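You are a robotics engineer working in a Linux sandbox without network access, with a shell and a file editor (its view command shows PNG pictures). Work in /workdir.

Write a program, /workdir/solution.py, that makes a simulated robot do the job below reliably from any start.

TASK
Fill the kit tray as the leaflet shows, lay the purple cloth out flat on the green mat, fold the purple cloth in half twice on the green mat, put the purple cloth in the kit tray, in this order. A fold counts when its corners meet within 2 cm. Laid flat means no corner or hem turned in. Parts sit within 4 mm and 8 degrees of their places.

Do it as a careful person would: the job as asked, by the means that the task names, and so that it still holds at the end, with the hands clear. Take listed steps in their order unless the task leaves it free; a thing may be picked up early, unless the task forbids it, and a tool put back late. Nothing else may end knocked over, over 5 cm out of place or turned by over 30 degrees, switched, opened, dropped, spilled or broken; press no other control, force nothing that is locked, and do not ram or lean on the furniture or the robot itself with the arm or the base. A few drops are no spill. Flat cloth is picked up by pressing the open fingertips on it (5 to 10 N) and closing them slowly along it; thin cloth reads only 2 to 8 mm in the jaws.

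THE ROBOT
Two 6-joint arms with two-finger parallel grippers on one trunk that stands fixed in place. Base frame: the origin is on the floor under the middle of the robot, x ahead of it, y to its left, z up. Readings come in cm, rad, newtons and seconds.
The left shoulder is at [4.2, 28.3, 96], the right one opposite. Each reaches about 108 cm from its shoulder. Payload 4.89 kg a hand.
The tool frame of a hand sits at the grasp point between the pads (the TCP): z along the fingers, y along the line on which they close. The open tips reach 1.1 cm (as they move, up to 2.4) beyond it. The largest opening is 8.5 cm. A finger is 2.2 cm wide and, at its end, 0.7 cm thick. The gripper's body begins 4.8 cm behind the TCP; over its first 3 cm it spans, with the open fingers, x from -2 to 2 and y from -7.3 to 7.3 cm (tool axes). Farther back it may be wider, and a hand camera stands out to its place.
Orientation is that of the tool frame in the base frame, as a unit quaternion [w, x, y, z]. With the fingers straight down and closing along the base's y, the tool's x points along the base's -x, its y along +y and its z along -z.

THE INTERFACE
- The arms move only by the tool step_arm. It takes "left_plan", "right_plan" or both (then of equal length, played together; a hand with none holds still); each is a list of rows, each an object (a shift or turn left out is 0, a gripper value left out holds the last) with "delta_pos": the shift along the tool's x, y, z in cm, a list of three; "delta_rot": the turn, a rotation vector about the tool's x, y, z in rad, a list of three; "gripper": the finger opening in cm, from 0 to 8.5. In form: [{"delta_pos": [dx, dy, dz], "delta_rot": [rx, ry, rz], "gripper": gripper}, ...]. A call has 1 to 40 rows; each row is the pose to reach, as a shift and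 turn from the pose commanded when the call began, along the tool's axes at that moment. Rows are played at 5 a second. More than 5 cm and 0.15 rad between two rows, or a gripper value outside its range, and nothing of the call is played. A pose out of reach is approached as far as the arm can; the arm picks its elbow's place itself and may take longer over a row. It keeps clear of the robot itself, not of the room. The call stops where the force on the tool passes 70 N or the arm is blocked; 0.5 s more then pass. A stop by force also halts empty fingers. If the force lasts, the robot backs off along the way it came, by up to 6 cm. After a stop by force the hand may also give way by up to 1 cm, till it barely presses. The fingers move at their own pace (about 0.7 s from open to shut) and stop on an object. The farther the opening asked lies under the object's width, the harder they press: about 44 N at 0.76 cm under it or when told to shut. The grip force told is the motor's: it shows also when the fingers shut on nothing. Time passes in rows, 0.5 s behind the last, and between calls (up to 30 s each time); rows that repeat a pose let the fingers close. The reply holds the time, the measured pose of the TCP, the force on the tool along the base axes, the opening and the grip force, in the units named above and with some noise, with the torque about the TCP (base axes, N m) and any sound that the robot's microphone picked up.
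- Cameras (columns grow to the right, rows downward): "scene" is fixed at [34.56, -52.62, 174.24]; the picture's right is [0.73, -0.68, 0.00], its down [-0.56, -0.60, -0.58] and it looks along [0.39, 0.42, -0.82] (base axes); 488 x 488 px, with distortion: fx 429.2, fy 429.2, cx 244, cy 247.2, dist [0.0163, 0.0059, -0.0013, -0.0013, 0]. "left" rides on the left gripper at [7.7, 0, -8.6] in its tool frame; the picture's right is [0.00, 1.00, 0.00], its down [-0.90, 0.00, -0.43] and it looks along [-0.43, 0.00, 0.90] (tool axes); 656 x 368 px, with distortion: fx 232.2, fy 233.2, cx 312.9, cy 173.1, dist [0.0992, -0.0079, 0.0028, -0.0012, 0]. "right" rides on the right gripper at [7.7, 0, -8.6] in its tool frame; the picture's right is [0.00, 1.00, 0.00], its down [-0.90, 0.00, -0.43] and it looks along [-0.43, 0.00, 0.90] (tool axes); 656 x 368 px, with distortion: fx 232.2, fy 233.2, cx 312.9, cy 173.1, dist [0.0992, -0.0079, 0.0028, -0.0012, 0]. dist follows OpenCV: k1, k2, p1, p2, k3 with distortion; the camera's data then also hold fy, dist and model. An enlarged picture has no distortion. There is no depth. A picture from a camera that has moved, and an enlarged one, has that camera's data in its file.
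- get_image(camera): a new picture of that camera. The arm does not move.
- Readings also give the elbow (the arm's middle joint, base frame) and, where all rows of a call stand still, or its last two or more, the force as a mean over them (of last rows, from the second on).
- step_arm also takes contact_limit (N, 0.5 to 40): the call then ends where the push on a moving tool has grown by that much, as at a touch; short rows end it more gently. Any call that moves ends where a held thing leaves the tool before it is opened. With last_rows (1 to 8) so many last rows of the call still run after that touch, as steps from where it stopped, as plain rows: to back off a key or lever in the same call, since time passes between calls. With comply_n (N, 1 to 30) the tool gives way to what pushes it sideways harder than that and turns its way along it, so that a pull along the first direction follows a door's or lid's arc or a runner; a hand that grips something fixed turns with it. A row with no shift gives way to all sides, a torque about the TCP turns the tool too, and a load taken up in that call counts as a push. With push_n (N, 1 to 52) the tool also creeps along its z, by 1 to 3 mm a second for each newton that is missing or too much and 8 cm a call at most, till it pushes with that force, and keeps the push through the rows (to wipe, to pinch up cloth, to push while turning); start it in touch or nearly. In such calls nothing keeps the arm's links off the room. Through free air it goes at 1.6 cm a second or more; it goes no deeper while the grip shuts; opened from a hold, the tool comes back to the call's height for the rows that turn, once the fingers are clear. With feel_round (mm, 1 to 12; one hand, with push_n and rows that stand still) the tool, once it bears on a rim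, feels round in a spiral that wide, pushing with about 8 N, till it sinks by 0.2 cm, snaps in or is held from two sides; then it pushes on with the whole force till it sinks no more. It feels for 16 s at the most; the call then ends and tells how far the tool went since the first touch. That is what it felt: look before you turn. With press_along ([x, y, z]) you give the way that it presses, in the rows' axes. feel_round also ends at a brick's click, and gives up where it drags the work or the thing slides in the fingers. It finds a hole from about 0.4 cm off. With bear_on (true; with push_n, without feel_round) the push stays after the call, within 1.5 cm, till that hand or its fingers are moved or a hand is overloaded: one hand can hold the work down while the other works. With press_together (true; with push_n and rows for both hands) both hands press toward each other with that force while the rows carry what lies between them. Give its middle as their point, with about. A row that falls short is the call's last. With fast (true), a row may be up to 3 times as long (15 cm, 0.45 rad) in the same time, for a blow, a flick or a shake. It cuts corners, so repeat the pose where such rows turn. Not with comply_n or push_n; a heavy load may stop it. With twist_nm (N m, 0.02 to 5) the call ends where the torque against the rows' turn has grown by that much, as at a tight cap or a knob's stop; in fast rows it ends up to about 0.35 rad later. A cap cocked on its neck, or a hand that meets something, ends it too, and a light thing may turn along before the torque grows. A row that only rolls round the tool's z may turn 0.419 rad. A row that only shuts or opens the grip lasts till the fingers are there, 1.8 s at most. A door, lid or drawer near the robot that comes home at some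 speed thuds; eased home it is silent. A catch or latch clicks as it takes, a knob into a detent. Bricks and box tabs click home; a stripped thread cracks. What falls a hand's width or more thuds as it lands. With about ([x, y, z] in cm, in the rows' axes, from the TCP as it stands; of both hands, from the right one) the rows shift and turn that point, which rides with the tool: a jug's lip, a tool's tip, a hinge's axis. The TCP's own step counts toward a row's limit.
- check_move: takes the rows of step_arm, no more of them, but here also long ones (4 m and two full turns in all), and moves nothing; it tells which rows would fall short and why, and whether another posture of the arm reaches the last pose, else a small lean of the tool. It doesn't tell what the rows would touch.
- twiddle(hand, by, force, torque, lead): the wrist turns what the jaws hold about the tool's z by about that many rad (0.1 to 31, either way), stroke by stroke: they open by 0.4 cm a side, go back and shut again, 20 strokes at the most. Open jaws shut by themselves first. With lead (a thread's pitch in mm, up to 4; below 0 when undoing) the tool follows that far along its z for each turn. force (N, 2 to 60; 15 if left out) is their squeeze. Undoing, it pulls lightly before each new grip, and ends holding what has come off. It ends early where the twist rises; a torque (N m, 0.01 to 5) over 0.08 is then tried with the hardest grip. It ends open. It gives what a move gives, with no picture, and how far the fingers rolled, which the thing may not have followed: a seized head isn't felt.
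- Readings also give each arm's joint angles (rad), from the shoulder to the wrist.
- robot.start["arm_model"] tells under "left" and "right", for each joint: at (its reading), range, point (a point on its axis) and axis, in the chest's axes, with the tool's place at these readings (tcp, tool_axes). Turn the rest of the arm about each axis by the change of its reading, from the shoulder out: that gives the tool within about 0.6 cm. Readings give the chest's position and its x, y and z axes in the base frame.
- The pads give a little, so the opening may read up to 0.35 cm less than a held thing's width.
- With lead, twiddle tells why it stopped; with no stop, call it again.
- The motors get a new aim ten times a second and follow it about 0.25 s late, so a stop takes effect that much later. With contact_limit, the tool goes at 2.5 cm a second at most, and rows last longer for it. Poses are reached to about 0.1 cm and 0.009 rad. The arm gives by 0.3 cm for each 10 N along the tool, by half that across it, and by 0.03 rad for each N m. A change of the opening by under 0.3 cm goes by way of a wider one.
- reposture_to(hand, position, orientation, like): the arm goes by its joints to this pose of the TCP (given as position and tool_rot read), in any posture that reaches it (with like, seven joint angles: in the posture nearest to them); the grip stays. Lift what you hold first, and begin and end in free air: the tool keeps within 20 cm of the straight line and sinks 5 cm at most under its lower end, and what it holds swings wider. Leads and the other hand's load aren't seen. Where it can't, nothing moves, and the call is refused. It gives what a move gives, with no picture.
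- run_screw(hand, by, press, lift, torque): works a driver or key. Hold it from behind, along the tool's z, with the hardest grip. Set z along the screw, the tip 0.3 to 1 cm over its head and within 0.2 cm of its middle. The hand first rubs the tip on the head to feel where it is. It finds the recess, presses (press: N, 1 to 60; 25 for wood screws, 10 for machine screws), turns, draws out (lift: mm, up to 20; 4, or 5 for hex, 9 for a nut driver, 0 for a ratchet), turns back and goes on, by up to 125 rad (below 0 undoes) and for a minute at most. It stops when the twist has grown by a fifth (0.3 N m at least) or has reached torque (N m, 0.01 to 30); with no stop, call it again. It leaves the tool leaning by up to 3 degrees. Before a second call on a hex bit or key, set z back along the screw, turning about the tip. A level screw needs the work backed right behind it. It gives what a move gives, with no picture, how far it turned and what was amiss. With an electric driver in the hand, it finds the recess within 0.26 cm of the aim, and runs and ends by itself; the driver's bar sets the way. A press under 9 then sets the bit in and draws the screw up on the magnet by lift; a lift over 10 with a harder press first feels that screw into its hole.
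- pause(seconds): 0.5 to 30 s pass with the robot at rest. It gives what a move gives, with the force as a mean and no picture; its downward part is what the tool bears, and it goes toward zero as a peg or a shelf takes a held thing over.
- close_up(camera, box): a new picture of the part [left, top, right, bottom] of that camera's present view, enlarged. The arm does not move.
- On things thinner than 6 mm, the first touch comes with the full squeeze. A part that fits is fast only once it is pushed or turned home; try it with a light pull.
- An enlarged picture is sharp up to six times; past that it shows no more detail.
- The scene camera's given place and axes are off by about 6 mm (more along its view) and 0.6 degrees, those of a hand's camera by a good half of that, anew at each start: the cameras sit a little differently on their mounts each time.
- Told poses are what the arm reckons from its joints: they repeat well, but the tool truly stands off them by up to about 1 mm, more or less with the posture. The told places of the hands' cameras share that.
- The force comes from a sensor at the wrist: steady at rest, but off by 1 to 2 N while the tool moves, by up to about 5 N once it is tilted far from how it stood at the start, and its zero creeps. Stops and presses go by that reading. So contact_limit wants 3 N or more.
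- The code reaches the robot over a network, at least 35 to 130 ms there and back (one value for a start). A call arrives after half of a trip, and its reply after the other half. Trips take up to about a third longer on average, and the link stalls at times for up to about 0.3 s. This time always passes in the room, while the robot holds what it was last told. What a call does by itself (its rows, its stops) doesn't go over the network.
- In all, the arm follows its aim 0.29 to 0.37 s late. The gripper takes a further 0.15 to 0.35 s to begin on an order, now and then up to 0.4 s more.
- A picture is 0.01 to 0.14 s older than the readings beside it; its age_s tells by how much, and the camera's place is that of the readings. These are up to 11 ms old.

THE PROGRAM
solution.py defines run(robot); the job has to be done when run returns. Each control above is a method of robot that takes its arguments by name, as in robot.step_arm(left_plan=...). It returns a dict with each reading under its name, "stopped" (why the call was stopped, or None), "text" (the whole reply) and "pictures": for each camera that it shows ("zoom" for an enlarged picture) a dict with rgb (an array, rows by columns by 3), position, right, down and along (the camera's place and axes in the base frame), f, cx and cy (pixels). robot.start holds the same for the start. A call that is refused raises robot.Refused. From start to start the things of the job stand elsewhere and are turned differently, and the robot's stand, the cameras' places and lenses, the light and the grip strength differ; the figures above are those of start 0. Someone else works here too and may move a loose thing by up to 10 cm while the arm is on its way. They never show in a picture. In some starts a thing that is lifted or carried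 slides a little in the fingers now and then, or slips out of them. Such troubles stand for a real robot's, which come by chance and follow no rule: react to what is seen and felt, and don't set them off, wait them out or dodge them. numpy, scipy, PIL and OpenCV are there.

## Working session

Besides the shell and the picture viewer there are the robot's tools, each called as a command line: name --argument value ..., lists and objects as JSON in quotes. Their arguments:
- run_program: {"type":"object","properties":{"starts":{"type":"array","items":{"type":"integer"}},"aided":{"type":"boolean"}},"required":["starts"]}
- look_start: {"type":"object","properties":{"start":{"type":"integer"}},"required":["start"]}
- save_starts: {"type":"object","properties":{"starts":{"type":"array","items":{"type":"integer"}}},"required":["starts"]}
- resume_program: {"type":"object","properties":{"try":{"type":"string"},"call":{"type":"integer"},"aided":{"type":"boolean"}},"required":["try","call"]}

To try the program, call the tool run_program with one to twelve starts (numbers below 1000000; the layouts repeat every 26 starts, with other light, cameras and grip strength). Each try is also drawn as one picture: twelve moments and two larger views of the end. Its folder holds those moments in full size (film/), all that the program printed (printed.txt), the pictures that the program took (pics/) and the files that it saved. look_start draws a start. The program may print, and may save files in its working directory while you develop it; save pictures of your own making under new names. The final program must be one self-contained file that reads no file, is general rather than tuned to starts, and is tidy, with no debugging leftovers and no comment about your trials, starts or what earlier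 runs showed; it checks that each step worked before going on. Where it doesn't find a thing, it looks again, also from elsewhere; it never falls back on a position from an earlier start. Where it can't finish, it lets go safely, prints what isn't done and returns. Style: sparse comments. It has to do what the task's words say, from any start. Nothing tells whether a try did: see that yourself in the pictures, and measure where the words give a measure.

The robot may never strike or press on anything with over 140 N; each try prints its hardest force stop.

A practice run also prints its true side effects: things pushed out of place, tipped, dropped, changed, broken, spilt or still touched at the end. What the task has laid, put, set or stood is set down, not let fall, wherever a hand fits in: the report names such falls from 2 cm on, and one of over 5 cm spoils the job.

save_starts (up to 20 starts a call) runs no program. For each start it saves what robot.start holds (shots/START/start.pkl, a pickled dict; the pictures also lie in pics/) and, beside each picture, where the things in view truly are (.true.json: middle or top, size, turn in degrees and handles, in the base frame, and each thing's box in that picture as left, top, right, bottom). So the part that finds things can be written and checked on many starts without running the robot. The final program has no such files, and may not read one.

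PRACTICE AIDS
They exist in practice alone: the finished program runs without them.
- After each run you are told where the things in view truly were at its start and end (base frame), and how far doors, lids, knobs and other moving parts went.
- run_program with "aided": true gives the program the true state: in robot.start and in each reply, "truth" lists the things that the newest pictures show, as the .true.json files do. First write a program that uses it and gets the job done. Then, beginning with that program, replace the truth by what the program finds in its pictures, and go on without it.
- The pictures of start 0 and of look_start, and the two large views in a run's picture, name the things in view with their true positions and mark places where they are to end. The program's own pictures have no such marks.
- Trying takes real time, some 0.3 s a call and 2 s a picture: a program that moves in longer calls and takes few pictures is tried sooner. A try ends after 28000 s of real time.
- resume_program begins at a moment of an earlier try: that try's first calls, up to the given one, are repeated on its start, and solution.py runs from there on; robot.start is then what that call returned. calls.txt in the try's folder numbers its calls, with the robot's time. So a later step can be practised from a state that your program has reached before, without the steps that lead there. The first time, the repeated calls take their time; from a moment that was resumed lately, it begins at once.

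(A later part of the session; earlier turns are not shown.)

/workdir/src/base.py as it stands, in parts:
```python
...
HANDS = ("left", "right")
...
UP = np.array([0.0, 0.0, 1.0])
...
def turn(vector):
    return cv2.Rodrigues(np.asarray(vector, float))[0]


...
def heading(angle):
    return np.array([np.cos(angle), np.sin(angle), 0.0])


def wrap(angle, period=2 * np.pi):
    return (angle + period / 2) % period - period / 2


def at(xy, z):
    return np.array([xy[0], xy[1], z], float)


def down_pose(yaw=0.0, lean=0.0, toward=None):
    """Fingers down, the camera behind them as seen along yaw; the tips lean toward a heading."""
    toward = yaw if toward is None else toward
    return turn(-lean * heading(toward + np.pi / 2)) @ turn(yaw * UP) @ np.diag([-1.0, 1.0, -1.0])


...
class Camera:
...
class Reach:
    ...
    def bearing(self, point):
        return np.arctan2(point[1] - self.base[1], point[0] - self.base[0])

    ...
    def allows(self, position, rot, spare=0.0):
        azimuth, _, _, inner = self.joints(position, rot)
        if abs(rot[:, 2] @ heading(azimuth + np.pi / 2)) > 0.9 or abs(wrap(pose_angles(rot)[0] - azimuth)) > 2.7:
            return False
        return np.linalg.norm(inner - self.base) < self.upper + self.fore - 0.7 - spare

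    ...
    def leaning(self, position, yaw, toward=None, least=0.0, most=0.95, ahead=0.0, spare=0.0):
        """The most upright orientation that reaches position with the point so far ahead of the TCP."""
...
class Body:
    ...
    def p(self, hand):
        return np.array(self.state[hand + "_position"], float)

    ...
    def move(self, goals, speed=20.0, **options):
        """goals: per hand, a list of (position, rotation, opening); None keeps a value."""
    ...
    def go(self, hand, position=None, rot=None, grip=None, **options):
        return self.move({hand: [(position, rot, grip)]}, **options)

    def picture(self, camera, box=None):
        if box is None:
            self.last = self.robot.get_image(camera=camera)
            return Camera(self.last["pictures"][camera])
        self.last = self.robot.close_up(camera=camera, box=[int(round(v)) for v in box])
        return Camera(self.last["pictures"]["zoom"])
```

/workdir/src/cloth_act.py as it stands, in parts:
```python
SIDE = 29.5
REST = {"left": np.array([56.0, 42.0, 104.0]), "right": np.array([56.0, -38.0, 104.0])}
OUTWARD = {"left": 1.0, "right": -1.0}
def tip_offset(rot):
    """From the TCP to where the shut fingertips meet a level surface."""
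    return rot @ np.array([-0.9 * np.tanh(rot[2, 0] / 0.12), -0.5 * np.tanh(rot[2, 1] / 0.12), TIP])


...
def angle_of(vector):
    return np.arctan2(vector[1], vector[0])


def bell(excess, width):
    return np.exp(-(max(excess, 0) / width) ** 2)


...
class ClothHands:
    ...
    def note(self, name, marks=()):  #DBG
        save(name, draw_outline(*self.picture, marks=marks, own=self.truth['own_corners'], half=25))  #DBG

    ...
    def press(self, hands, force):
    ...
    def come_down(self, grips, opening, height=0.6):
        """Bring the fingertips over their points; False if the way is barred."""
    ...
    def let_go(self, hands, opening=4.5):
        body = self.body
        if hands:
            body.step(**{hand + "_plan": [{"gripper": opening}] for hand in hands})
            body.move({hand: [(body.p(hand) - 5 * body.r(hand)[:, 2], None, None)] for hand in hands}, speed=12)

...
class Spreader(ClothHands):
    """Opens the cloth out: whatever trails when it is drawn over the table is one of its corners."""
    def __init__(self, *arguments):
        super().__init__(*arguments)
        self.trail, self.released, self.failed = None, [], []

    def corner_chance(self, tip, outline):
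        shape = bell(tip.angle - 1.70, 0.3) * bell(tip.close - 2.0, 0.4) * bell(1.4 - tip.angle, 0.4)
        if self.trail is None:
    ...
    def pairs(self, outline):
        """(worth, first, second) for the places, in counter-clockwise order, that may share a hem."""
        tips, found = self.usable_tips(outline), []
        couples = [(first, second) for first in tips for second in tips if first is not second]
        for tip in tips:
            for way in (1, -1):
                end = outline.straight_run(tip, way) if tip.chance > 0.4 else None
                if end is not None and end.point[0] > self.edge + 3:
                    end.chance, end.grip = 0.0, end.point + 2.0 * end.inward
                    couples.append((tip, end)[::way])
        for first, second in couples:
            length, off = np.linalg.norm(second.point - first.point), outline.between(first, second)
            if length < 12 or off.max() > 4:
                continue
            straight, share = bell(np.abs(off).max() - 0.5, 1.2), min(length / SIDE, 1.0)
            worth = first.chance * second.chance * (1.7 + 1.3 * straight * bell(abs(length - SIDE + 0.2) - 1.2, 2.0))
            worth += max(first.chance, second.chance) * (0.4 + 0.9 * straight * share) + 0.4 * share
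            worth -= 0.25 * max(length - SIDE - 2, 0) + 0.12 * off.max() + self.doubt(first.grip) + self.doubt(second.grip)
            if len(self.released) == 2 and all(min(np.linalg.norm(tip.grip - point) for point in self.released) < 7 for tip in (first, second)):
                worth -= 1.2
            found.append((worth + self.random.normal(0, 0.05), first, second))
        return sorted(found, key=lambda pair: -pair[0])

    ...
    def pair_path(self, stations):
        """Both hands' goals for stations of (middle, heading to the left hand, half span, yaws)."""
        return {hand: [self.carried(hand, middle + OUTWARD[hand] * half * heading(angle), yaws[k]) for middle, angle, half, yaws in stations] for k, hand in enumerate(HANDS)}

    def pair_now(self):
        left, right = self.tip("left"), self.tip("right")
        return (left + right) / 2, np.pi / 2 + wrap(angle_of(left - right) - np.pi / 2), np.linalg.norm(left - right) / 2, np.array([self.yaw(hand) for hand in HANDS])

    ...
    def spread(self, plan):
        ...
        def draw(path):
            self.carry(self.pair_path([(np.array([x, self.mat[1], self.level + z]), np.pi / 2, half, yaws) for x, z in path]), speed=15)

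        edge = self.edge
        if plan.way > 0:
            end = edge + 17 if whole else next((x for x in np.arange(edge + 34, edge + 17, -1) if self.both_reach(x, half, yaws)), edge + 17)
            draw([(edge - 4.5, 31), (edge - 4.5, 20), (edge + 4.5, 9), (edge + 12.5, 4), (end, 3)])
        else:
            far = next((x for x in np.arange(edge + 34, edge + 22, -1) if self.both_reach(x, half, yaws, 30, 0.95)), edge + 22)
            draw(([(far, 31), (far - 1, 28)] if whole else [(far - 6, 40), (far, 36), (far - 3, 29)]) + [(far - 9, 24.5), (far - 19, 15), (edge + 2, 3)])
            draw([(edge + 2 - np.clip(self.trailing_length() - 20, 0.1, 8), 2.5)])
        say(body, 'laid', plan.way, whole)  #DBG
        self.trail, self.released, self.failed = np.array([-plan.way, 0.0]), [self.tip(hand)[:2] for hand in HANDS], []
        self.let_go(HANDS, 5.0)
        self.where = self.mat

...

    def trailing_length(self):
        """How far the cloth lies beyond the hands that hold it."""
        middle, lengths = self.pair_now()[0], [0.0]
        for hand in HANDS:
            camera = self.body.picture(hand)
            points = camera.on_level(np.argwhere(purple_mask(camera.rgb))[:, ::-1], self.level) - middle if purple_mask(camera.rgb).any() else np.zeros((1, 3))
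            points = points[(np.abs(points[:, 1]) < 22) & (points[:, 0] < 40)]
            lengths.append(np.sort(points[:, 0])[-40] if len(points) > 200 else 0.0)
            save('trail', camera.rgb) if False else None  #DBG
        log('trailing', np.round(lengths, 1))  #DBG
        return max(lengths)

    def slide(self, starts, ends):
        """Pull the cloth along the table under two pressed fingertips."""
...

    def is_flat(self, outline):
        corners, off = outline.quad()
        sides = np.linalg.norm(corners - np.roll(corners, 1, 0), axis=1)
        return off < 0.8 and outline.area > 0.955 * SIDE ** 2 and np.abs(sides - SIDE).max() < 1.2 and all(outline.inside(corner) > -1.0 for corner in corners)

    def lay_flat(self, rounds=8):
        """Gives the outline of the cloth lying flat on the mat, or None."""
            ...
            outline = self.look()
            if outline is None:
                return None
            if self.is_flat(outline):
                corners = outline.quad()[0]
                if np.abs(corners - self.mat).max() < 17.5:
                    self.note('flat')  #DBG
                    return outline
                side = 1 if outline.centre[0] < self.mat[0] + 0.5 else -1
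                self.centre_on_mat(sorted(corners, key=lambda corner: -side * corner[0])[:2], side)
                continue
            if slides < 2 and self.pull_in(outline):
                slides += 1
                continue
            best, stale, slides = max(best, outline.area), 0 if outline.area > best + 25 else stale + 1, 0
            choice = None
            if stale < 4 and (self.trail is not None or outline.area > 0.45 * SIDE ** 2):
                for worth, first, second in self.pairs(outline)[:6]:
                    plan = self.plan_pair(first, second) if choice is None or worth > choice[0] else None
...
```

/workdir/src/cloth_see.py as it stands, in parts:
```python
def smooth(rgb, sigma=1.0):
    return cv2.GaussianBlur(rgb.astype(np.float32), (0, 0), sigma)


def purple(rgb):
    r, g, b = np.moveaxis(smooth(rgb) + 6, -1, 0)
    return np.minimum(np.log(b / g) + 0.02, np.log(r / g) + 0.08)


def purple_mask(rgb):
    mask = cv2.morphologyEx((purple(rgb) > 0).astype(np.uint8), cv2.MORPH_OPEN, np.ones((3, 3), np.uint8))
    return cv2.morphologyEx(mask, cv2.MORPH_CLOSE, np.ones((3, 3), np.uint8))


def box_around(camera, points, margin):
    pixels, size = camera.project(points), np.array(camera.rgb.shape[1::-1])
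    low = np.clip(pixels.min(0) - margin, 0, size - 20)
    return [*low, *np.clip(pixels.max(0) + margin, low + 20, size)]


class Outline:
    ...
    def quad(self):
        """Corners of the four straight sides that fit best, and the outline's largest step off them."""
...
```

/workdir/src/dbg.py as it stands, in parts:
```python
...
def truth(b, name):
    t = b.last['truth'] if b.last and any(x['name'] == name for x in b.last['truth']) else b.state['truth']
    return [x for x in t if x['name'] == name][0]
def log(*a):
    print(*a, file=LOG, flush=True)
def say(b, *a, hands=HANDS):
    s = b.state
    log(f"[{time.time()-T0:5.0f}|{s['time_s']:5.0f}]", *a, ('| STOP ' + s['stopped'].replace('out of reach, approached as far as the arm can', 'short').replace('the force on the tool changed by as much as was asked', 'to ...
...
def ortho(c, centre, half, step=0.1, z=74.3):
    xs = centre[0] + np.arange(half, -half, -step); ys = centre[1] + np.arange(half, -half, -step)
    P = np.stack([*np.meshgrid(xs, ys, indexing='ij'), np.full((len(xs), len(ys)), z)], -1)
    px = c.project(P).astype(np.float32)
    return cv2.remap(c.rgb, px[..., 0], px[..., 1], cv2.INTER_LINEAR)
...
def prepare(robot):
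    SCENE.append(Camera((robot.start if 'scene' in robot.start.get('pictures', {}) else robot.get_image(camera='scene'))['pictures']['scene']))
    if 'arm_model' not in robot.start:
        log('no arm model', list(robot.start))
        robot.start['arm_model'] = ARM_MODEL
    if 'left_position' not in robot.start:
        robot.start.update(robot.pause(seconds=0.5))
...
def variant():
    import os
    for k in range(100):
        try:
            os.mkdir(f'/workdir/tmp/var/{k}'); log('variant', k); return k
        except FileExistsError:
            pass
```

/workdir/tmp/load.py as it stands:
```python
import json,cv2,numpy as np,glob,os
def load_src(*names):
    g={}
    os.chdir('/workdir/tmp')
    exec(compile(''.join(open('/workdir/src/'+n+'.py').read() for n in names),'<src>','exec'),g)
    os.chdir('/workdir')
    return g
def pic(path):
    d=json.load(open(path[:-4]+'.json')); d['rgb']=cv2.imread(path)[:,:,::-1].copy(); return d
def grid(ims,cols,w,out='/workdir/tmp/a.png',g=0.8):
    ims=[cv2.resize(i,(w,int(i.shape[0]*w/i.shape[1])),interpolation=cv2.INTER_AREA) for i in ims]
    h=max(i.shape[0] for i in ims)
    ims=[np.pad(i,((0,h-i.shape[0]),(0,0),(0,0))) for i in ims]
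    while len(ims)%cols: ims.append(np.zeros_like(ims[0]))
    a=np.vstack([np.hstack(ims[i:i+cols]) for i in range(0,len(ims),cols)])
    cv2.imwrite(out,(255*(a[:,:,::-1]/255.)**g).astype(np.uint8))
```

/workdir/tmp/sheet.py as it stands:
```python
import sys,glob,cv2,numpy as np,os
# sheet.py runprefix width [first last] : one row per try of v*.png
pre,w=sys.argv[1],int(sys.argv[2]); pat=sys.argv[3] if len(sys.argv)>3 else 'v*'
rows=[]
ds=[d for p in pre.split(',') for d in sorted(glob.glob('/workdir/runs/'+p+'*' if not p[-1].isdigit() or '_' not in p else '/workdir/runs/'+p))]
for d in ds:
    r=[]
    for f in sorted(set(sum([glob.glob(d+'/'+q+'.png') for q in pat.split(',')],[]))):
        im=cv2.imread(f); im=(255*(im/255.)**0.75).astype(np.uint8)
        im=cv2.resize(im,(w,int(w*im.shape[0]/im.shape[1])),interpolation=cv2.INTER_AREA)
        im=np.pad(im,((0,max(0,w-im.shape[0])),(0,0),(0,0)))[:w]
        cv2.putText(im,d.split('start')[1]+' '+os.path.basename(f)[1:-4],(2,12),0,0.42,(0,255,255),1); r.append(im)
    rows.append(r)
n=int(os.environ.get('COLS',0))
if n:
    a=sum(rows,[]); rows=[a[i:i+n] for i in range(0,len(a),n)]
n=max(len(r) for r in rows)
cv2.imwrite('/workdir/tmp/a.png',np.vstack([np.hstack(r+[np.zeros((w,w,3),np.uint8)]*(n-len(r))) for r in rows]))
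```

View /workdir/tmp/a.png

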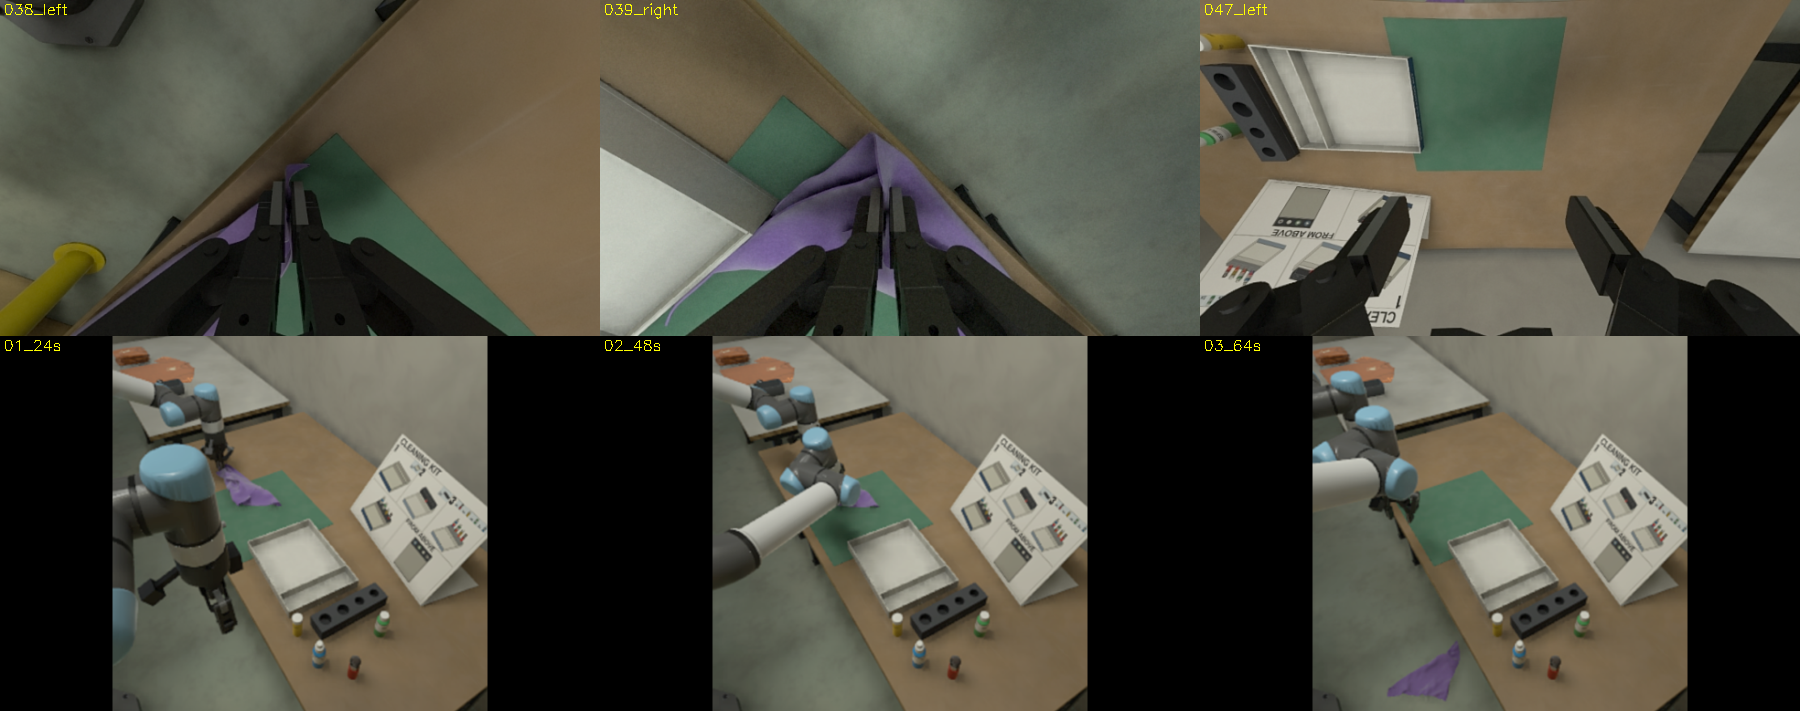

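```bash
cd /workdir; cat > tmp/t5.py <<'EOF'
import sys,pickle,time; sys.path.insert(0,'/workdir/tmp')
from load import *
g=load_src('base','dbg','cloth_see','cloth_act'); globals().update(g)
ims=[]
for f in sorted(glob.glob('runs/027*/pics/0[0-9][1-9]_right.png')+glob.glob('runs/027*/pics/0[1-9]0_right.png')+glob.glob('runs/027*/pics/[1-9]*_right.png')):
    n=int(os.path.basename(f)[:3]); l=os.path.dirname(f)+'/%03d_left.png'%(n-1)
    cs=[Camera(pic(l)),Camera(pic(f))]
    mid=(cs[0].position+cs[1].position)/2+[18,0,0]
    o=[ortho(c,mid,24,0.2) for c in cs]
    for c,i in zip(cs,o):
        xs=mid[0]+np.arange(24,-24,-0.2); ys=mid[1]+np.arange(24,-24,-0.2)
    m=(purple_mask(o[0])|purple_mask(o[1]))*255
    ims+=[o[0],o[1],np.dstack([m]*3)]
grid(ims,9,200)
EOF
python3 tmp/t5.py
```

```text
(no output)
```

View /workdir/tmp/a.png

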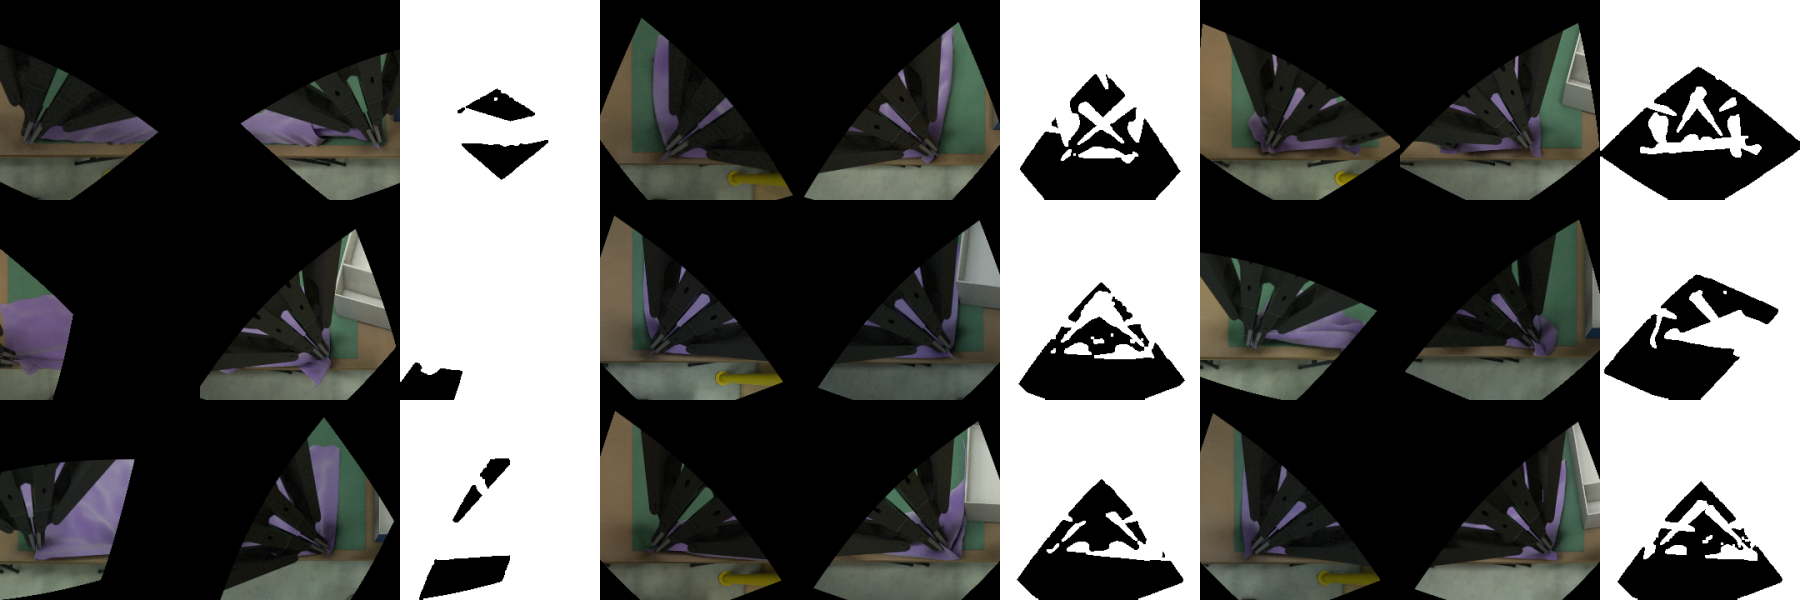

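```bash
cd /workdir; cat > tmp/t6.py <<'EOF'
import sys,pickle,time; sys.path.insert(0,'/workdir/tmp')
from load import *
g=load_src('base','dbg','cloth_see','cloth_act'); globals().update(g)
def lr(px): 
    px=px.astype(float)+4; return np.stack([np.log(px[:,0]/px[:,1]),np.log(px[:,2]/px[:,1]),px[:,1]],1)
for d in sorted(glob.glob('runs/027*')+glob.glob('runs/009*')):
    f=sorted(glob.glob(d+'/pics/*zoom.png'))[1]
    rgb=smooth(cv2.imread(f)[:,:,::-1],1.5); r,gg,b=np.moveaxis(rgb+4,-1,0)
    m=cv2.erode(((np.log(b/gg)>0.15)&(np.log(r/gg)>0.05)).astype(np.uint8),np.ones((9,9)))>0
    mat=cv2.erode((np.log(r/gg)<-0.25).astype(np.uint8),np.ones((9,9)))>0
    tab=cv2.erode(((np.log(r/gg)>0.1)&(np.log(b/gg)<-0.1)).astype(np.uint8),np.ones((9,9)))>0
    print(d[5:], 'cloth',np.percentile(lr(rgb[m]),[2,50],axis=0).round(2).tolist(),'mat',np.median(lr(rgb[mat]),0).round(2),'tab',np.median(lr(rgb[tab]),0).round(2) if tab.any() else '', rgb.shape[:2])
EOF
python3 tmp/t6.py
```

```text
009_start0 cloth [[0.17, 0.36, 49.12], [0.26, 0.52, 56.78]] mat [-0.44 -0.29 77.34] tab [ 0.19 -0.36 78.65] (373, 656)
009_start10 cloth [[0.19, 0.29, 49.48], [0.28, 0.46, 63.47]] mat [-0.4  -0.31 78.77] tab [ 0.23 -0.39 81.  ] (373, 656)
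009_start12 cloth [[0.16, 0.27, 32.9], [0.26, 0.48, 55.64]] mat [-0.43 -0.31 84.72] tab [ 0.2  -0.38 77.09] (373, 656)
009_start24 cloth [[0.1, 0.28, 47.27], [0.2, 0.49, 65.82]] mat [ -0.47  -0.29 103.29] tab [  0.14  -0.36 100.45] (373, 656)
009_start26 cloth [[0.21, 0.36, 52.84], [0.28, 0.5, 66.86]] mat [-0.39 -0.28 98.98] tab [ 0.22 -0.35 96.08] (373, 656)
009_start36 cloth [[0.2, 0.27, 29.4], [0.31, 0.47, 50.95]] mat [-0.37 -0.32 74.79] tab [ 0.25 -0.38 74.58] (373, 656)
009_start50 cloth [[0.19, 0.44, 30.63], [0.26, 0.58, 40.52]] mat [-0.46 -0.26 64.19] tab [ 0.19 -0.33 63.86] (373, 656)
009_start52 cloth [[0.22, 0.38, 39.26], [0.29, 0.52, 55.88]] mat [-0.4  -0.29 83.67] tab [ 0.22 -0.35 78.43] (373, 656)
027_start0 cloth [[0.18, 0.38, 47.87], [0.25, 0.52, 54.5]] mat [-0.44 -0.28 69.96] tab [ 0.16 -0.3  75.73] (373, 656)
027_start10 cloth [[0.25, 0.38, 40.25], [0.3, 0.49, 50.89]] mat [-0.4  -0.32 74.  ] tab [ 0.23 -0.39 63.91] (373, 656)
027_start12 cloth [[0.19, 0.35, 56.62], [0.27, 0.49, 67.57]] mat [-0.42 -0.3  88.2 ] tab [ 0.19 -0.34 82.75] (373, 656)
027_start17 cloth [[0.13, 0.25, 55.36], [0.25, 0.46, 70.2]] mat [-0.41 -0.32 88.05] tab [ 0.19 -0.37 87.52] (373, 656)
027_start19 cloth [[0.11, 0.37, 53.69], [0.22, 0.58, 60.54]] mat [-0.47 -0.2  83.89] tab [ 0.14 -0.25 76.08] (373, 656)
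027_start24 cloth [[0.1, 0.28, 43.38], [0.21, 0.49, 66.14]] mat [-0.47 -0.29 94.34] tab [ 0.13 -0.33 95.66] (373, 656)
027_start25 cloth [[0.19, 0.35, 43.02], [0.27, 0.51, 58.06]] mat [-0.41 -0.27 86.  ] tab [ 0.2  -0.33 81.29] (373, 656)
027_start7 cloth [[0.12, 0.42, 36.62], [0.21, 0.59, 58.65]] mat [-0.48 -0.22 83.02] tab [ 0.13 -0.26 82.52] (373, 656)
```

```bash
cd /workdir; python3 - <<'EOF'
s=open('/workdir/src/cloth_see.py').read()
a=s.index('def purple(rgb)'); b=s.index('def box_around')
s=s[:a]+'''def purple_mask(rgb):
    r, g, b = np.moveaxis(smooth(rgb) + 4, -1, 0)
    mask = cv2.morphologyEx(((b > 1.19 * g) & (r > g) & (b - g > 8)).astype(np.uint8), cv2.MORPH_OPEN, np.ones((3, 3), np.uint8))
    return cv2.morphologyEx(mask, cv2.MORPH_CLOSE, np.ones((3, 3), np.uint8))


'''+s[b:]
open('/workdir/src/cloth_see.py','w').write(s)
s=open('/workdir/src/cloth_act.py').read()
a=s.index('    def trailing_length'); b=s.index('    def is_flat')
s=s[:a]+'''    def slide(self, start, ahead, end, new_ahead):
        """Pull the cloth along the table under the pressed tips of one open hand, turning a heading into another."""
        body, options = self.body, []
        for hand in HANDS:
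            for turned in (0, np.pi):
                yaws, reach = wrap(ahead + turned) + np.array([0, wrap(new_ahead - ahead)]), body.reach[hand]
                back = np.pi * (np.cos(yaws[1] - reach.bearing(end)) < 0)
                for lean in np.arange(0, 0.9, 0.03):
                    rots = [down_pose(yaw, lean, yaw + back) for yaw in yaws]
                    if all(reach.allows(at(point, self.level + z) - tip_offset(rot), rot, 1.0) for point, rot in zip((start, end), rots) for z in (0, 4)):
                        options.append((lean + 0.1 * abs(yaws[1]) + 0.05 * (hand == "right"), hand, rots))
                        break
        if not options:
            return
        _, hand, rots = min(options, key=lambda option: option[0])
        if hand == "right":
            body.go("left", REST["left"], down_pose(), speed=24)
        if self.come_down({hand: (start, rots[0])}, self.wide, 0.3):
            self.press([hand], 8)
            body.go(hand, body.p(hand) + at(end - start, 0) + tip_offset(rots[0]) - tip_offset(rots[1]), rots[1], speed=5, push_n=8)
            say(body, 'slid', hands=[hand])  #DBG
            body.go(hand, body.p(hand) - 4 * body.r(hand)[:, 2], speed=10)
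        self.released = [point + end - start for point in self.released]
        self.where = self.mat

    def centre_on_mat(self, first, second):
        """Slide the cloth by the hem between two corners, given counter-clockwise, to its place on the mat."""
        outward = angle_of(second - first) - np.pi / 2
        square, start = outward - wrap(outward, np.pi / 2), (first + second) / 2 - self.inset * heading(outward)[:2]
        self.note('slide', [start])  #DBG
        self.slide(start, outward, self.mat - [0.5, 0] + (SIDE / 2 - self.inset) * heading(square)[:2], square)

    def pull_in(self, outline):
        """If the cloth hangs over the table's edge and its far side is no use, slide it on."""
        if outline.points[:, 0].min() > self.edge + 0.7:
            return False
        corners = [outline.points[np.argmax(outline.points @ [1, side])] for side in (-1, 1)]
        width, depth = np.linalg.norm(corners[0] - corners[1]), np.mean(corners, 0)[0] - self.edge
        square = abs(width - SIDE) < 1.5 and outline.area > 0.93 * width * min(depth, SIDE) and outline.quad()[1] < 2.5
        if width < 16 or depth > 31 or not (square or self.trail is None or self.trail[0] < 0):
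            return False
        self.centre_on_mat(*corners)
        return True

'''+s[b:]
s=s.replace('''                side = 1 if outline.centre[0] < self.mat[0] + 0.5 else -1
                self.centre_on_mat(sorted(corners, key=lambda corner: -side * corner[0])[:2], side)
''','''                k = np.argmax([(corners[k - 1] + corners[k]) @ (self.mat - outline.centre) for k in range(4)])
                self.centre_on_mat(corners[k - 1], corners[k])
''')
s=s.replace('''            draw(([(far, 31), (far - 1, 28)] if whole else [(far - 6, 40), (far, 36), (far - 3, 29)]) + [(far - 9, 24.5), (far - 19, 15), (edge + 2, 3)])
            draw([(edge + 2 - np.clip(self.trailing_length() - 20, 0.1, 8), 2.5)])
''','''            if whole:
                draw([(far, 31), (far - 1, 28), (far - 7, 24.5), (edge + 5, 3)])
            else:
                draw([(far - 6, 40), (far, 36), (far - 3, 29), (far - 9, 24.5), (far - 19, 15), (edge - 5, 4), (edge, 7), (edge + 8, 3)])
''')
s=s.replace('''            worth = first.chance * second.chance * (1.7 + 1.3 * straight * bell(abs(length - SIDE + 0.2) - 1.2, 2.0))
''','''            worth = first.chance * second.chance * (1.7 * (1 - straight) + 3.0 * straight * bell(abs(length - SIDE + 0.2) - 1.2, 1.5))
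''')
s=s.replace("        self.trail, self.released, self.failed = None, [], []\n\n    def corner","        self.trail, self.released, self.failed = None, [], []\n        self.wide, self.inset = 8.0, 3.5\n\n    def corner")
open('/workdir/src/cloth_act.py','w').write(s)
EOF
cat > src/t_slide.py <<'EOF'

def run(robot):
    prepare(robot)
    v = variant()
    b = Body(robot)
    mat = np.array([86.5, 16.5, 74.2])
    w = Spreader(b, mat, mat[0] - 20.5)
    w.wide, w.inset = [(8.0, 3.5), (8.0, 7.5), (4.0, 5)][v]
    half = w.pair_now()[2] - 0.4
    path = ((-25, 31), (-25, 20), (-16, 9), (-8, 4), (-3.5, 3))
    b.move(w.pair_path([(np.array([w.mat[0] + x, w.mat[1] + 3, w.level + z]), np.pi / 2, half, np.array([0.8, -0.8])) for x, z in path]), speed=15)
    w.let_go(HANDS, 5.0)
    w.trail = np.array([-1.0, 0])
    o = w.lay_flat(2)
    print('flat' if o else 'not flat', b.state['time_s'])
EOF
rm -rf tmp/var; mkdir tmp/var; cd src; cat base.py dbg.py cloth_see.py cloth_act.py t_slide.py > ../solution.py; cd ..; python3 -m py_compile solution.py && echo ok
```

```text
ok
```

resume_program --try "009_start50" --call 31 --aided true

```text
start 50: the program ran to its end; ended at 99 s after 20 calls; force stops 0; side effects: none; picture: runs/028_start50/film.png
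truly, at the start (base frame, cm): kit tray middle [84.5, -14.5, 75.7], turned -90.0 degrees; foam block middle [93.0, -30.8, 76.1], turned 175.0 degrees; blue spray bottle middle [88.7, -38.4, 78.8], turned -26.0 degrees; green refill bottle middle [70.4, -30.8, 78.1], turned -7.0 degrees; yellow swab tube middle [84.6, -49.3, 77.6], turned 95.0 degrees; red lens brush middle [100.6, -43.6, 77.9], turned 56.0 degrees; purple cloth middle [83.5, 47.5, 76.2], its own corners [[74.9, 52.7, 75.6], [81.7, 45.4, 74.3], [79.2, 42.7, 76.0], [86.0, 58.3, 74.1]], 24% lying open; green mat top [86.5, 16.5, 74.2], turned -90.0 degrees; kit tray top [81.5, -14.5, 74.3], turned -90.0 degrees
truly, at the end (base frame, cm): kit tray middle [84.5, -14.5, 75.7], turned -90.0 degrees; foam block middle [93.0, -30.8, 76.1], turned 175.0 degrees; blue spray bottle middle [88.7, -38.4, 78.8], turned -26.0 degrees; green refill bottle middle [70.4, -30.8, 78.1], turned -7.0 degrees; yellow swab tube middle [84.6, -49.3, 77.6], turned 95.0 degrees; red lens brush middle [100.6, -43.6, 77.9], turned 56.0 degrees; purple cloth middle [84.5, 17.2, 74.4], its own corners [[70.6, 32.7, 74.8], [68.8, 4.1, 75.0], [98.1, 1.6, 74.3], [100.1, 30.7, 74.5]], 98% lying open; green mat top [86.5, 16.5, 74.2], turned -90.0 degrees; kit tray top [81.5, -14.5, 74.3], turned -90.0 degrees
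flat 98.2
```

resume_program --try "009_start50" --call 31 --aided true

```text
start 50: the program ran to its end; ended at 99 s after 20 calls; force stops 0; side effects: none; picture: runs/029_start50/film.png
truly, at the start (base frame, cm): kit tray middle [84.5, -14.5, 75.7], turned -90.0 degrees; foam block middle [93.0, -30.8, 76.1], turned 175.0 degrees; blue spray bottle middle [88.7, -38.4, 78.8], turned -26.0 degrees; green refill bottle middle [70.4, -30.8, 78.1], turned -7.0 degrees; yellow swab tube middle [84.6, -49.3, 77.6], turned 95.0 degrees; red lens brush middle [100.6, -43.6, 77.9], turned 56.0 degrees; purple cloth middle [83.5, 47.5, 76.2], its own corners [[74.9, 52.7, 75.6], [81.7, 45.4, 74.3], [79.2, 42.7, 76.0], [86.0, 58.3, 74.1]], 24% lying open; green mat top [86.5, 16.5, 74.2], turned -90.0 degrees; kit tray top [81.5, -14.5, 74.3], turned -90.0 degrees
truly, at the end (base frame, cm): kit tray middle [84.5, -14.5, 75.7], turned -90.0 degrees; foam block middle [93.0, -30.8, 76.1], turned 175.0 degrees; blue spray bottle middle [88.7, -38.4, 78.8], turned -26.0 degrees; green refill bottle middle [70.4, -30.8, 78.1], turned -7.0 degrees; yellow swab tube middle [84.6, -49.3, 77.6], turned 95.0 degrees; red lens brush middle [100.6, -43.6, 77.9], turned 56.0 degrees; purple cloth middle [84.7, 16.6, 74.4], its own corners [[70.1, 31.4, 74.8], [69.6, 2.8, 75.0], [99.1, 1.7, 74.4], [99.6, 30.8, 74.5]], 97% lying open; green mat top [86.5, 16.5, 74.2], turned -90.0 degrees; kit tray top [81.5, -14.5, 74.3], turned -90.0 degrees
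flat 98.5
```

```bash
cd /workdir; cat runs/028*/log.txt runs/029*/log.txt | cut -c1-220; python3 tmp/sheet.py 028,029 400
```

```text
variant 0
[   47|   83] look [[63.9, 35.0, 66.3], [64.1, 6.8, 64.0], [84.8, 4.1, 74.5], [87.1, 32.3, 74.5]] 0.69 75.3 area 578 off 0.64 
[   69|   93] slid  | l p[97.9, 16.6, 75.8] F[-3.2, 0.5, 3.0] o8.07 g1.1
[   79|   98] look [[70.6, 32.7, 74.8], [68.8, 4.1, 75.0], [98.1, 1.6, 74.3], [100.1, 30.7, 74.5]] 0.98 75.6 area 857 off 0.59 
variant 1
[   48|   83] look [[63.9, 35.0, 66.2], [64.2, 6.7, 64.0], [84.8, 4.0, 74.6], [87.0, 32.4, 74.5]] 0.69 75.4 area 578 off 0.59 
[   68|   93] slid  | l p[93.5, 16.5, 75.6] F[-3.6, 1.0, 7.8] o8.2 g3.5
[   76|   98] look [[70.1, 31.4, 74.8], [69.6, 2.8, 75.0], [99.1, 1.7, 74.4], [99.6, 30.8, 74.5]] 0.97 75.6 area 850 off 0.63 
```

View /workdir/tmp/a.png

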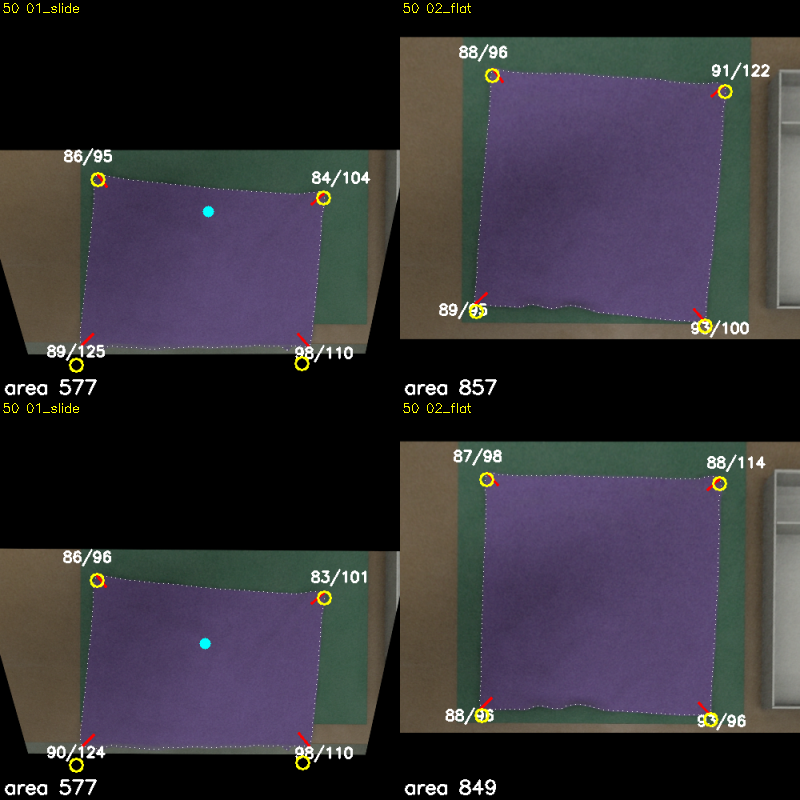

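```bash
cd /workdir; ls runs/029_start50/film runs/029_start50/pics; python3 - <<'EOF'
import cv2,glob,numpy as np
f=sorted(glob.glob('runs/029_start50/pics/*zoom.png'))[-1]
a=cv2.imread(f); print(a.shape)
a=(255*(a/255.)**0.6).astype(np.uint8)
b=cv2.imread('runs/029_start50/film.png'); print(b.shape)
cv2.imwrite('tmp/a.png',cv2.resize(a,None,fx=1.5,fy=1.5))
EOF
```

```text
runs/029_start50/film:
00_65s.png
01_68s.png
02_68s.png
03_74s.png
04_81s.png
05_81s.png
06_87s.png
07_87s.png
08_93s.png
09_99s.png
10_99s.png
11_99s.png

runs/029_start50/pics:
044_scene.json
044_scene.png
053_left.json
053_left.png
054_zoom.json
054_zoom.png
067_left.json
067_left.png
068_zoom.json
068_zoom.png
(373, 656, 3)
(1000, 1280, 3)
```

View /workdir/tmp/a.png

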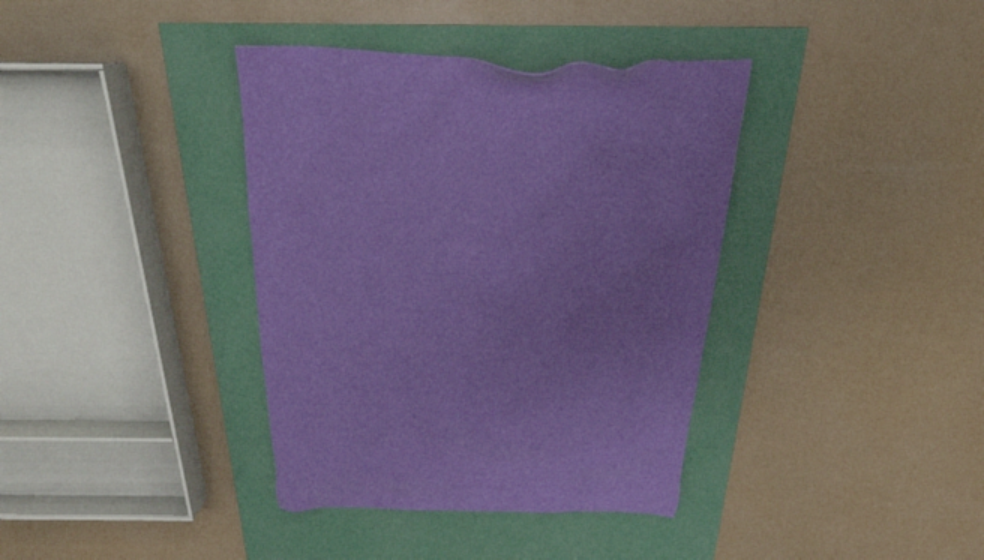

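```bash
cd /workdir
sed -i 's/        self.wide, self.inset = 8.0, 3.5/        self.wide, self.inset = 8.0, 6.0/' src/cloth_act.py
cat > src/t_explore.py <<'EOF'

def run(robot):
    import json
    prepare(robot)
    b = Body(robot)
    mat = np.array(truth(b, 'green mat')['top'])
    things = {t['name'] + ('_top' if 'top' in t else ''): t for t in robot.start['truth']}
    json.dump(things, open('things.json', 'w'))
    high = {'left': np.array([66., 22, 120]), 'right': np.array([66., -28, 120])}
    b.move({h: [(high[h], down_pose(0, 0.1), 8.5)] for h in HANDS}, speed=24)
    for h in HANDS: b.picture(h)
    for h in HANDS:
        o = 'left' if h == 'right' else 'right'
        b.go(o, REST[o], down_pose(), speed=24)
        s = OUTWARD[h]
        for dx, dy, z, yaw, lean in ((-12, 2, 36, 0, 0.1), (-8, 0, 24, 1.4, 0), (-8, 0, 24, -1.4, 0), (-4, 0, 20, 0, 0.55), (-16, 0, 18, -0.4, -0.3), (-6, 0, 26, -2.3, 0.2)):
            p = mat + [dx, s * dy, z]
            b.go(h, p, down_pose(yaw * s, lean), speed=24)
            say(b, 'view', hands=[h])
            b.picture(h)
        b.go(h, REST[h], down_pose(), speed=24)
    for name, t in things.items():
        if name in ('purple cloth', 'green mat_top', 'kit tray_top'): continue
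        c = np.array(t['centre']); r = b.reach['right']
        z = 30 if 'tray' in name else 20
        yaw = r.bearing(c)
        p = at(c - 3 * heading(yaw), 74 + z)
        b.go('right', p, r.leaning(p, yaw), speed=24)
        say(b, name, hands=['right'])
        cam = b.picture('right')
        size = np.array(t['size']) / 2
        pts = c + np.array([[x, y, zz] for x in (-1, 1) for y in (-1, 1) for zz in (-1, 1)]) * size @ turn(np.radians(t['yaw']) * UP).T
        b.picture('right', box_around(cam, pts, 8))
EOF
cd src; cat base.py dbg.py cloth_see.py cloth_act.py t_explore.py > ../solution.py
```

```text
(no output)
```

run_program --starts '[1,3,9,22,14]' --aided true

```text
start 1: the program ran to its end; ended at 77 s after 49 calls; force stops 0; side effects: none; picture: runs/030_start1/film.png
truly, at the start (base frame, cm): kit tray middle [84.0, -22.9, 75.9], turned 103.0 degrees; foam block middle [75.9, -53.7, 76.1], turned -15.0 degrees; blue spray bottle middle [70.4, -43.9, 78.8], turned 166.0 degrees; green refill bottle middle [101.5, -51.1, 78.1], turned -144.0 degrees; yellow swab tube middle [84.5, -68.3, 77.6], turned 148.0 degrees; red lens brush middle [84.6, -73.8, 77.9], turned 101.0 degrees; purple cloth middle [80.1, 20.7, 76.0], its own corners [[74.2, 27.6, 74.7], [78.9, 19.8, 74.1], [74.9, 18.1, 74.6], [88.0, 29.6, 74.1]], 24% lying open; green mat top [81.5, -3.5, 74.2], turned -90.0 degrees; kit tray top [87.0, -22.3, 74.5], turned 103.0 degrees
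truly, at the end (base frame, cm): kit tray middle [84.0, -22.9, 75.9], turned 103.0 degrees; foam block middle [75.9, -53.7, 76.1], turned -15.0 degrees; green refill bottle middle [101.5, -51.1, 78.1], turned -144.0 degrees; yellow swab tube middle [84.5, -68.3, 77.6], turned 148.0 degrees; red lens brush middle [84.6, -73.8, 77.9], turned 101.0 degrees; purple cloth middle [80.1, 20.7, 76.0], its own corners [[74.2, 27.6, 74.7], [78.9, 19.8, 74.1], [74.9, 18.1, 74.6], [88.0, 29.6, 74.1]], 24% lying open; green mat top [81.5, -3.5, 74.2], turned -90.0 degrees; kit tray top [87.0, -22.3, 74.5], turned 103.0 degrees

start 3: the program ran to its end; ended at 78 s after 49 calls; force stops 0; side effects: none; picture: runs/030_start3/film.png
truly, at the start (base frame, cm): kit tray middle [78.3, -19.9, 75.9], turned -176.0 degrees; foam block middle [84.4, -50.6, 76.1], turned -13.0 degrees; blue spray bottle middle [83.4, -61.6, 78.8], turned 119.0 degrees; green refill bottle middle [66.2, -38.6, 78.1], turned -152.0 degrees; yellow swab tube middle [65.3, -49.9, 77.6], turned -24.0 degrees; red lens brush middle [65.7, -54.3, 77.9], turned 0.0 degrees; purple cloth middle [85.3, 29.1, 76.4], its own corners [[80.3, 36.4, 74.8], [83.4, 28.4, 74.1], [78.7, 25.6, 74.1], [93.6, 36.1, 74.1]], 22% lying open; green mat top [81.5, 1.5, 74.2], turned -90.0 degrees; kit tray top [78.1, -16.9, 74.5], turned -176.0 degrees
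truly, at the end (base frame, cm): kit tray middle [78.3, -19.9, 75.9], turned -176.0 degrees; foam block middle [84.4, -50.6, 76.1], turned -13.0 degrees; blue spray bottle middle [83.4, -61.6, 78.8], turned 119.0 degrees; green refill bottle middle [66.2, -38.6, 78.1], turned -152.0 degrees; yellow swab tube middle [65.3, -49.9, 77.6], turned -24.0 degrees; red lens brush middle [65.7, -54.3, 77.9], turned 0.0 degrees; purple cloth middle [85.3, 29.1, 76.4], its own corners [[80.3, 36.4, 74.8], [83.4, 28.4, 74.1], [78.7, 25.6, 74.1], [93.6, 36.1, 74.1]], 22% lying open; green mat top [81.5, 1.5, 74.2], turned -90.0 degrees; kit tray top [78.1, -16.9, 74.5], turned -176.0 degrees

start 9: the program ran to its end; ended at 72 s after 49 calls; force stops 0; side effects: none; picture: runs/030_start9/film.png
truly, at the start (base frame, cm): kit tray middle [86.0, -27.0, 75.9], turned 146.0 degrees; foam block middle [108.1, -55.8, 76.1], turned -23.0 degrees; blue spray bottle middle [86.4, -73.0, 78.8], turned -39.0 degrees; green refill bottle middle [88.2, -66.2, 78.1], turned -16.0 degrees; yellow swab tube middle [88.2, -49.9, 77.6], turned 122.0 degrees; red lens brush middle [79.5, -66.4, 77.9], turned 105.0 degrees; purple cloth middle [83.0, 25.0, 76.0], its own corners [[74.5, 29.1, 74.8], [81.5, 23.7, 74.1], [80.1, 18.2, 74.1], [87.7, 35.8, 74.1]], 25% lying open; green mat top [86.5, -3.5, 74.2], turned -90.0 degrees; kit tray top [87.7, -24.5, 74.5], turned 146.0 degrees
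truly, at the end (base frame, cm): kit tray middle [86.0, -27.0, 75.9], turned 146.0 degrees; foam block middle [108.1, -55.8, 76.1], turned -23.0 degrees; blue spray bottle middle [86.4, -73.0, 78.8], turned -39.0 degrees; green refill bottle middle [88.2, -66.2, 78.1], turned -16.0 degrees; yellow swab tube middle [88.2, -49.9, 77.6], turned 122.0 degrees; red lens brush middle [79.5, -66.4, 77.9], turned 105.0 degrees; purple cloth middle [83.0, 25.0, 76.0], its own corners [[74.5, 29.1, 74.8], [81.5, 23.7, 74.1], [80.1, 18.2, 74.1], [87.7, 35.8, 74.1]], 25% lying open; green mat top [86.5, -3.5, 74.2], turned -90.0 degrees; kit tray top [87.7, -24.5, 74.5], turned 146.0 degrees

start 22: the program ran to its end; ended at 73 s after 49 calls; force stops 0; side effects: none; picture: runs/030_start22/film.png
truly, at the start (base frame, cm): kit tray middle [85.1, -15.5, 75.9], turned -107.0 degrees; foam block middle [92.5, -41.9, 76.1], turned -31.0 degrees; blue spray bottle middle [67.9, -34.8, 78.8], turned 30.0 degrees; green refill bottle middle [79.5, -58.3, 78.1], turned -20.0 degrees; yellow swab tube middle [77.2, -47.8, 77.6], turned -18.0 degrees; red lens brush middle [95.7, -57.2, 77.9], turned 110.0 degrees; purple cloth middle [79.4, 34.5, 76.4], its own corners [[73.4, 40.7, 74.7], [78.1, 34.2, 74.1], [72.5, 30.1, 74.1], [89.0, 41.3, 74.1]], 23% lying open; green mat top [81.5, 6.5, 74.2], turned -90.0 degrees; kit tray top [82.2, -14.6, 74.5], turned -107.0 degrees
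truly, at the end (base frame, cm): kit tray middle [85.1, -15.5, 75.9], turned -107.0 degrees; foam block middle [92.5, -41.9, 76.1], turned -31.0 degrees; blue spray bottle middle [67.9, -34.8, 78.8], turned 30.0 degrees; green refill bottle middle [79.5, -58.3, 78.1], turned -20.0 degrees; yellow swab tube middle [77.2, -47.8, 77.6], turned -18.0 degrees; red lens brush middle [95.7, -57.2, 77.9], turned 110.0 degrees; purple cloth middle [79.4, 34.5, 76.4], its own corners [[73.4, 40.7, 74.7], [78.1, 34.2, 74.1], [72.5, 30.1, 74.1], [89.0, 41.3, 74.1]], 23% lying open; green mat top [81.5, 6.5, 74.2], turned -90.0 degrees; kit tray top [82.2, -14.6, 74.5], turned -107.0 degrees

start 14: the program ran to its end; ended at 73 s after 49 calls; force stops 0; side effects: none; picture: runs/030_start14/film.png
truly, at the start (base frame, cm): kit tray middle [78.1, -26.5, 75.8], turned -177.0 degrees; foam block middle [93.5, -48.6, 76.1], turned 177.0 degrees; blue spray bottle middle [74.2, -52.7, 78.8], turned 91.0 degrees; green refill bottle middle [82.1, -58.8, 78.1], turned 39.0 degrees; yellow swab tube middle [73.6, -58.1, 77.6], turned -42.0 degrees; red lens brush middle [104.2, -61.5, 77.9], turned 98.0 degrees; purple cloth middle [78.4, 27.0, 75.8], its own corners [[70.5, 33.7, 75.1], [75.5, 26.5, 74.1], [78.8, 13.8, 74.7], [88.0, 36.7, 74.3]], 36% lying open; green mat top [81.5, -3.5, 74.2], turned -90.0 degrees; kit tray top [77.9, -23.5, 74.5], turned -177.0 degrees
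truly, at the end (base frame, cm): kit tray middle [78.1, -26.5, 75.8], turned -177.0 degrees; foam block middle [93.5, -48.6, 76.1], turned 177.0 degrees; blue spray bottle middle [74.2, -52.7, 78.8], turned 91.0 degrees; green refill bottle middle [82.1, -58.8, 78.1], turned 39.0 degrees; yellow swab tube middle [73.6, -58.1, 77.6], turned -42.0 degrees; red lens brush middle [104.2, -61.5, 77.9], turned 98.0 degrees; purple cloth middle [78.4, 27.0, 75.8], its own corners [[70.5, 33.7, 75.1], [75.5, 26.5, 74.1], [78.8, 13.8, 74.7], [88.0, 36.7, 74.3]], 36% lying open; green mat top [81.5, -3.5, 74.2], turned -90.0 degrees; kit tray top [77.9, -23.5, 74.5], turned -177.0 degrees; leaflet middle [114.1, -19.5, 87.3], turned -101.0 degrees
```

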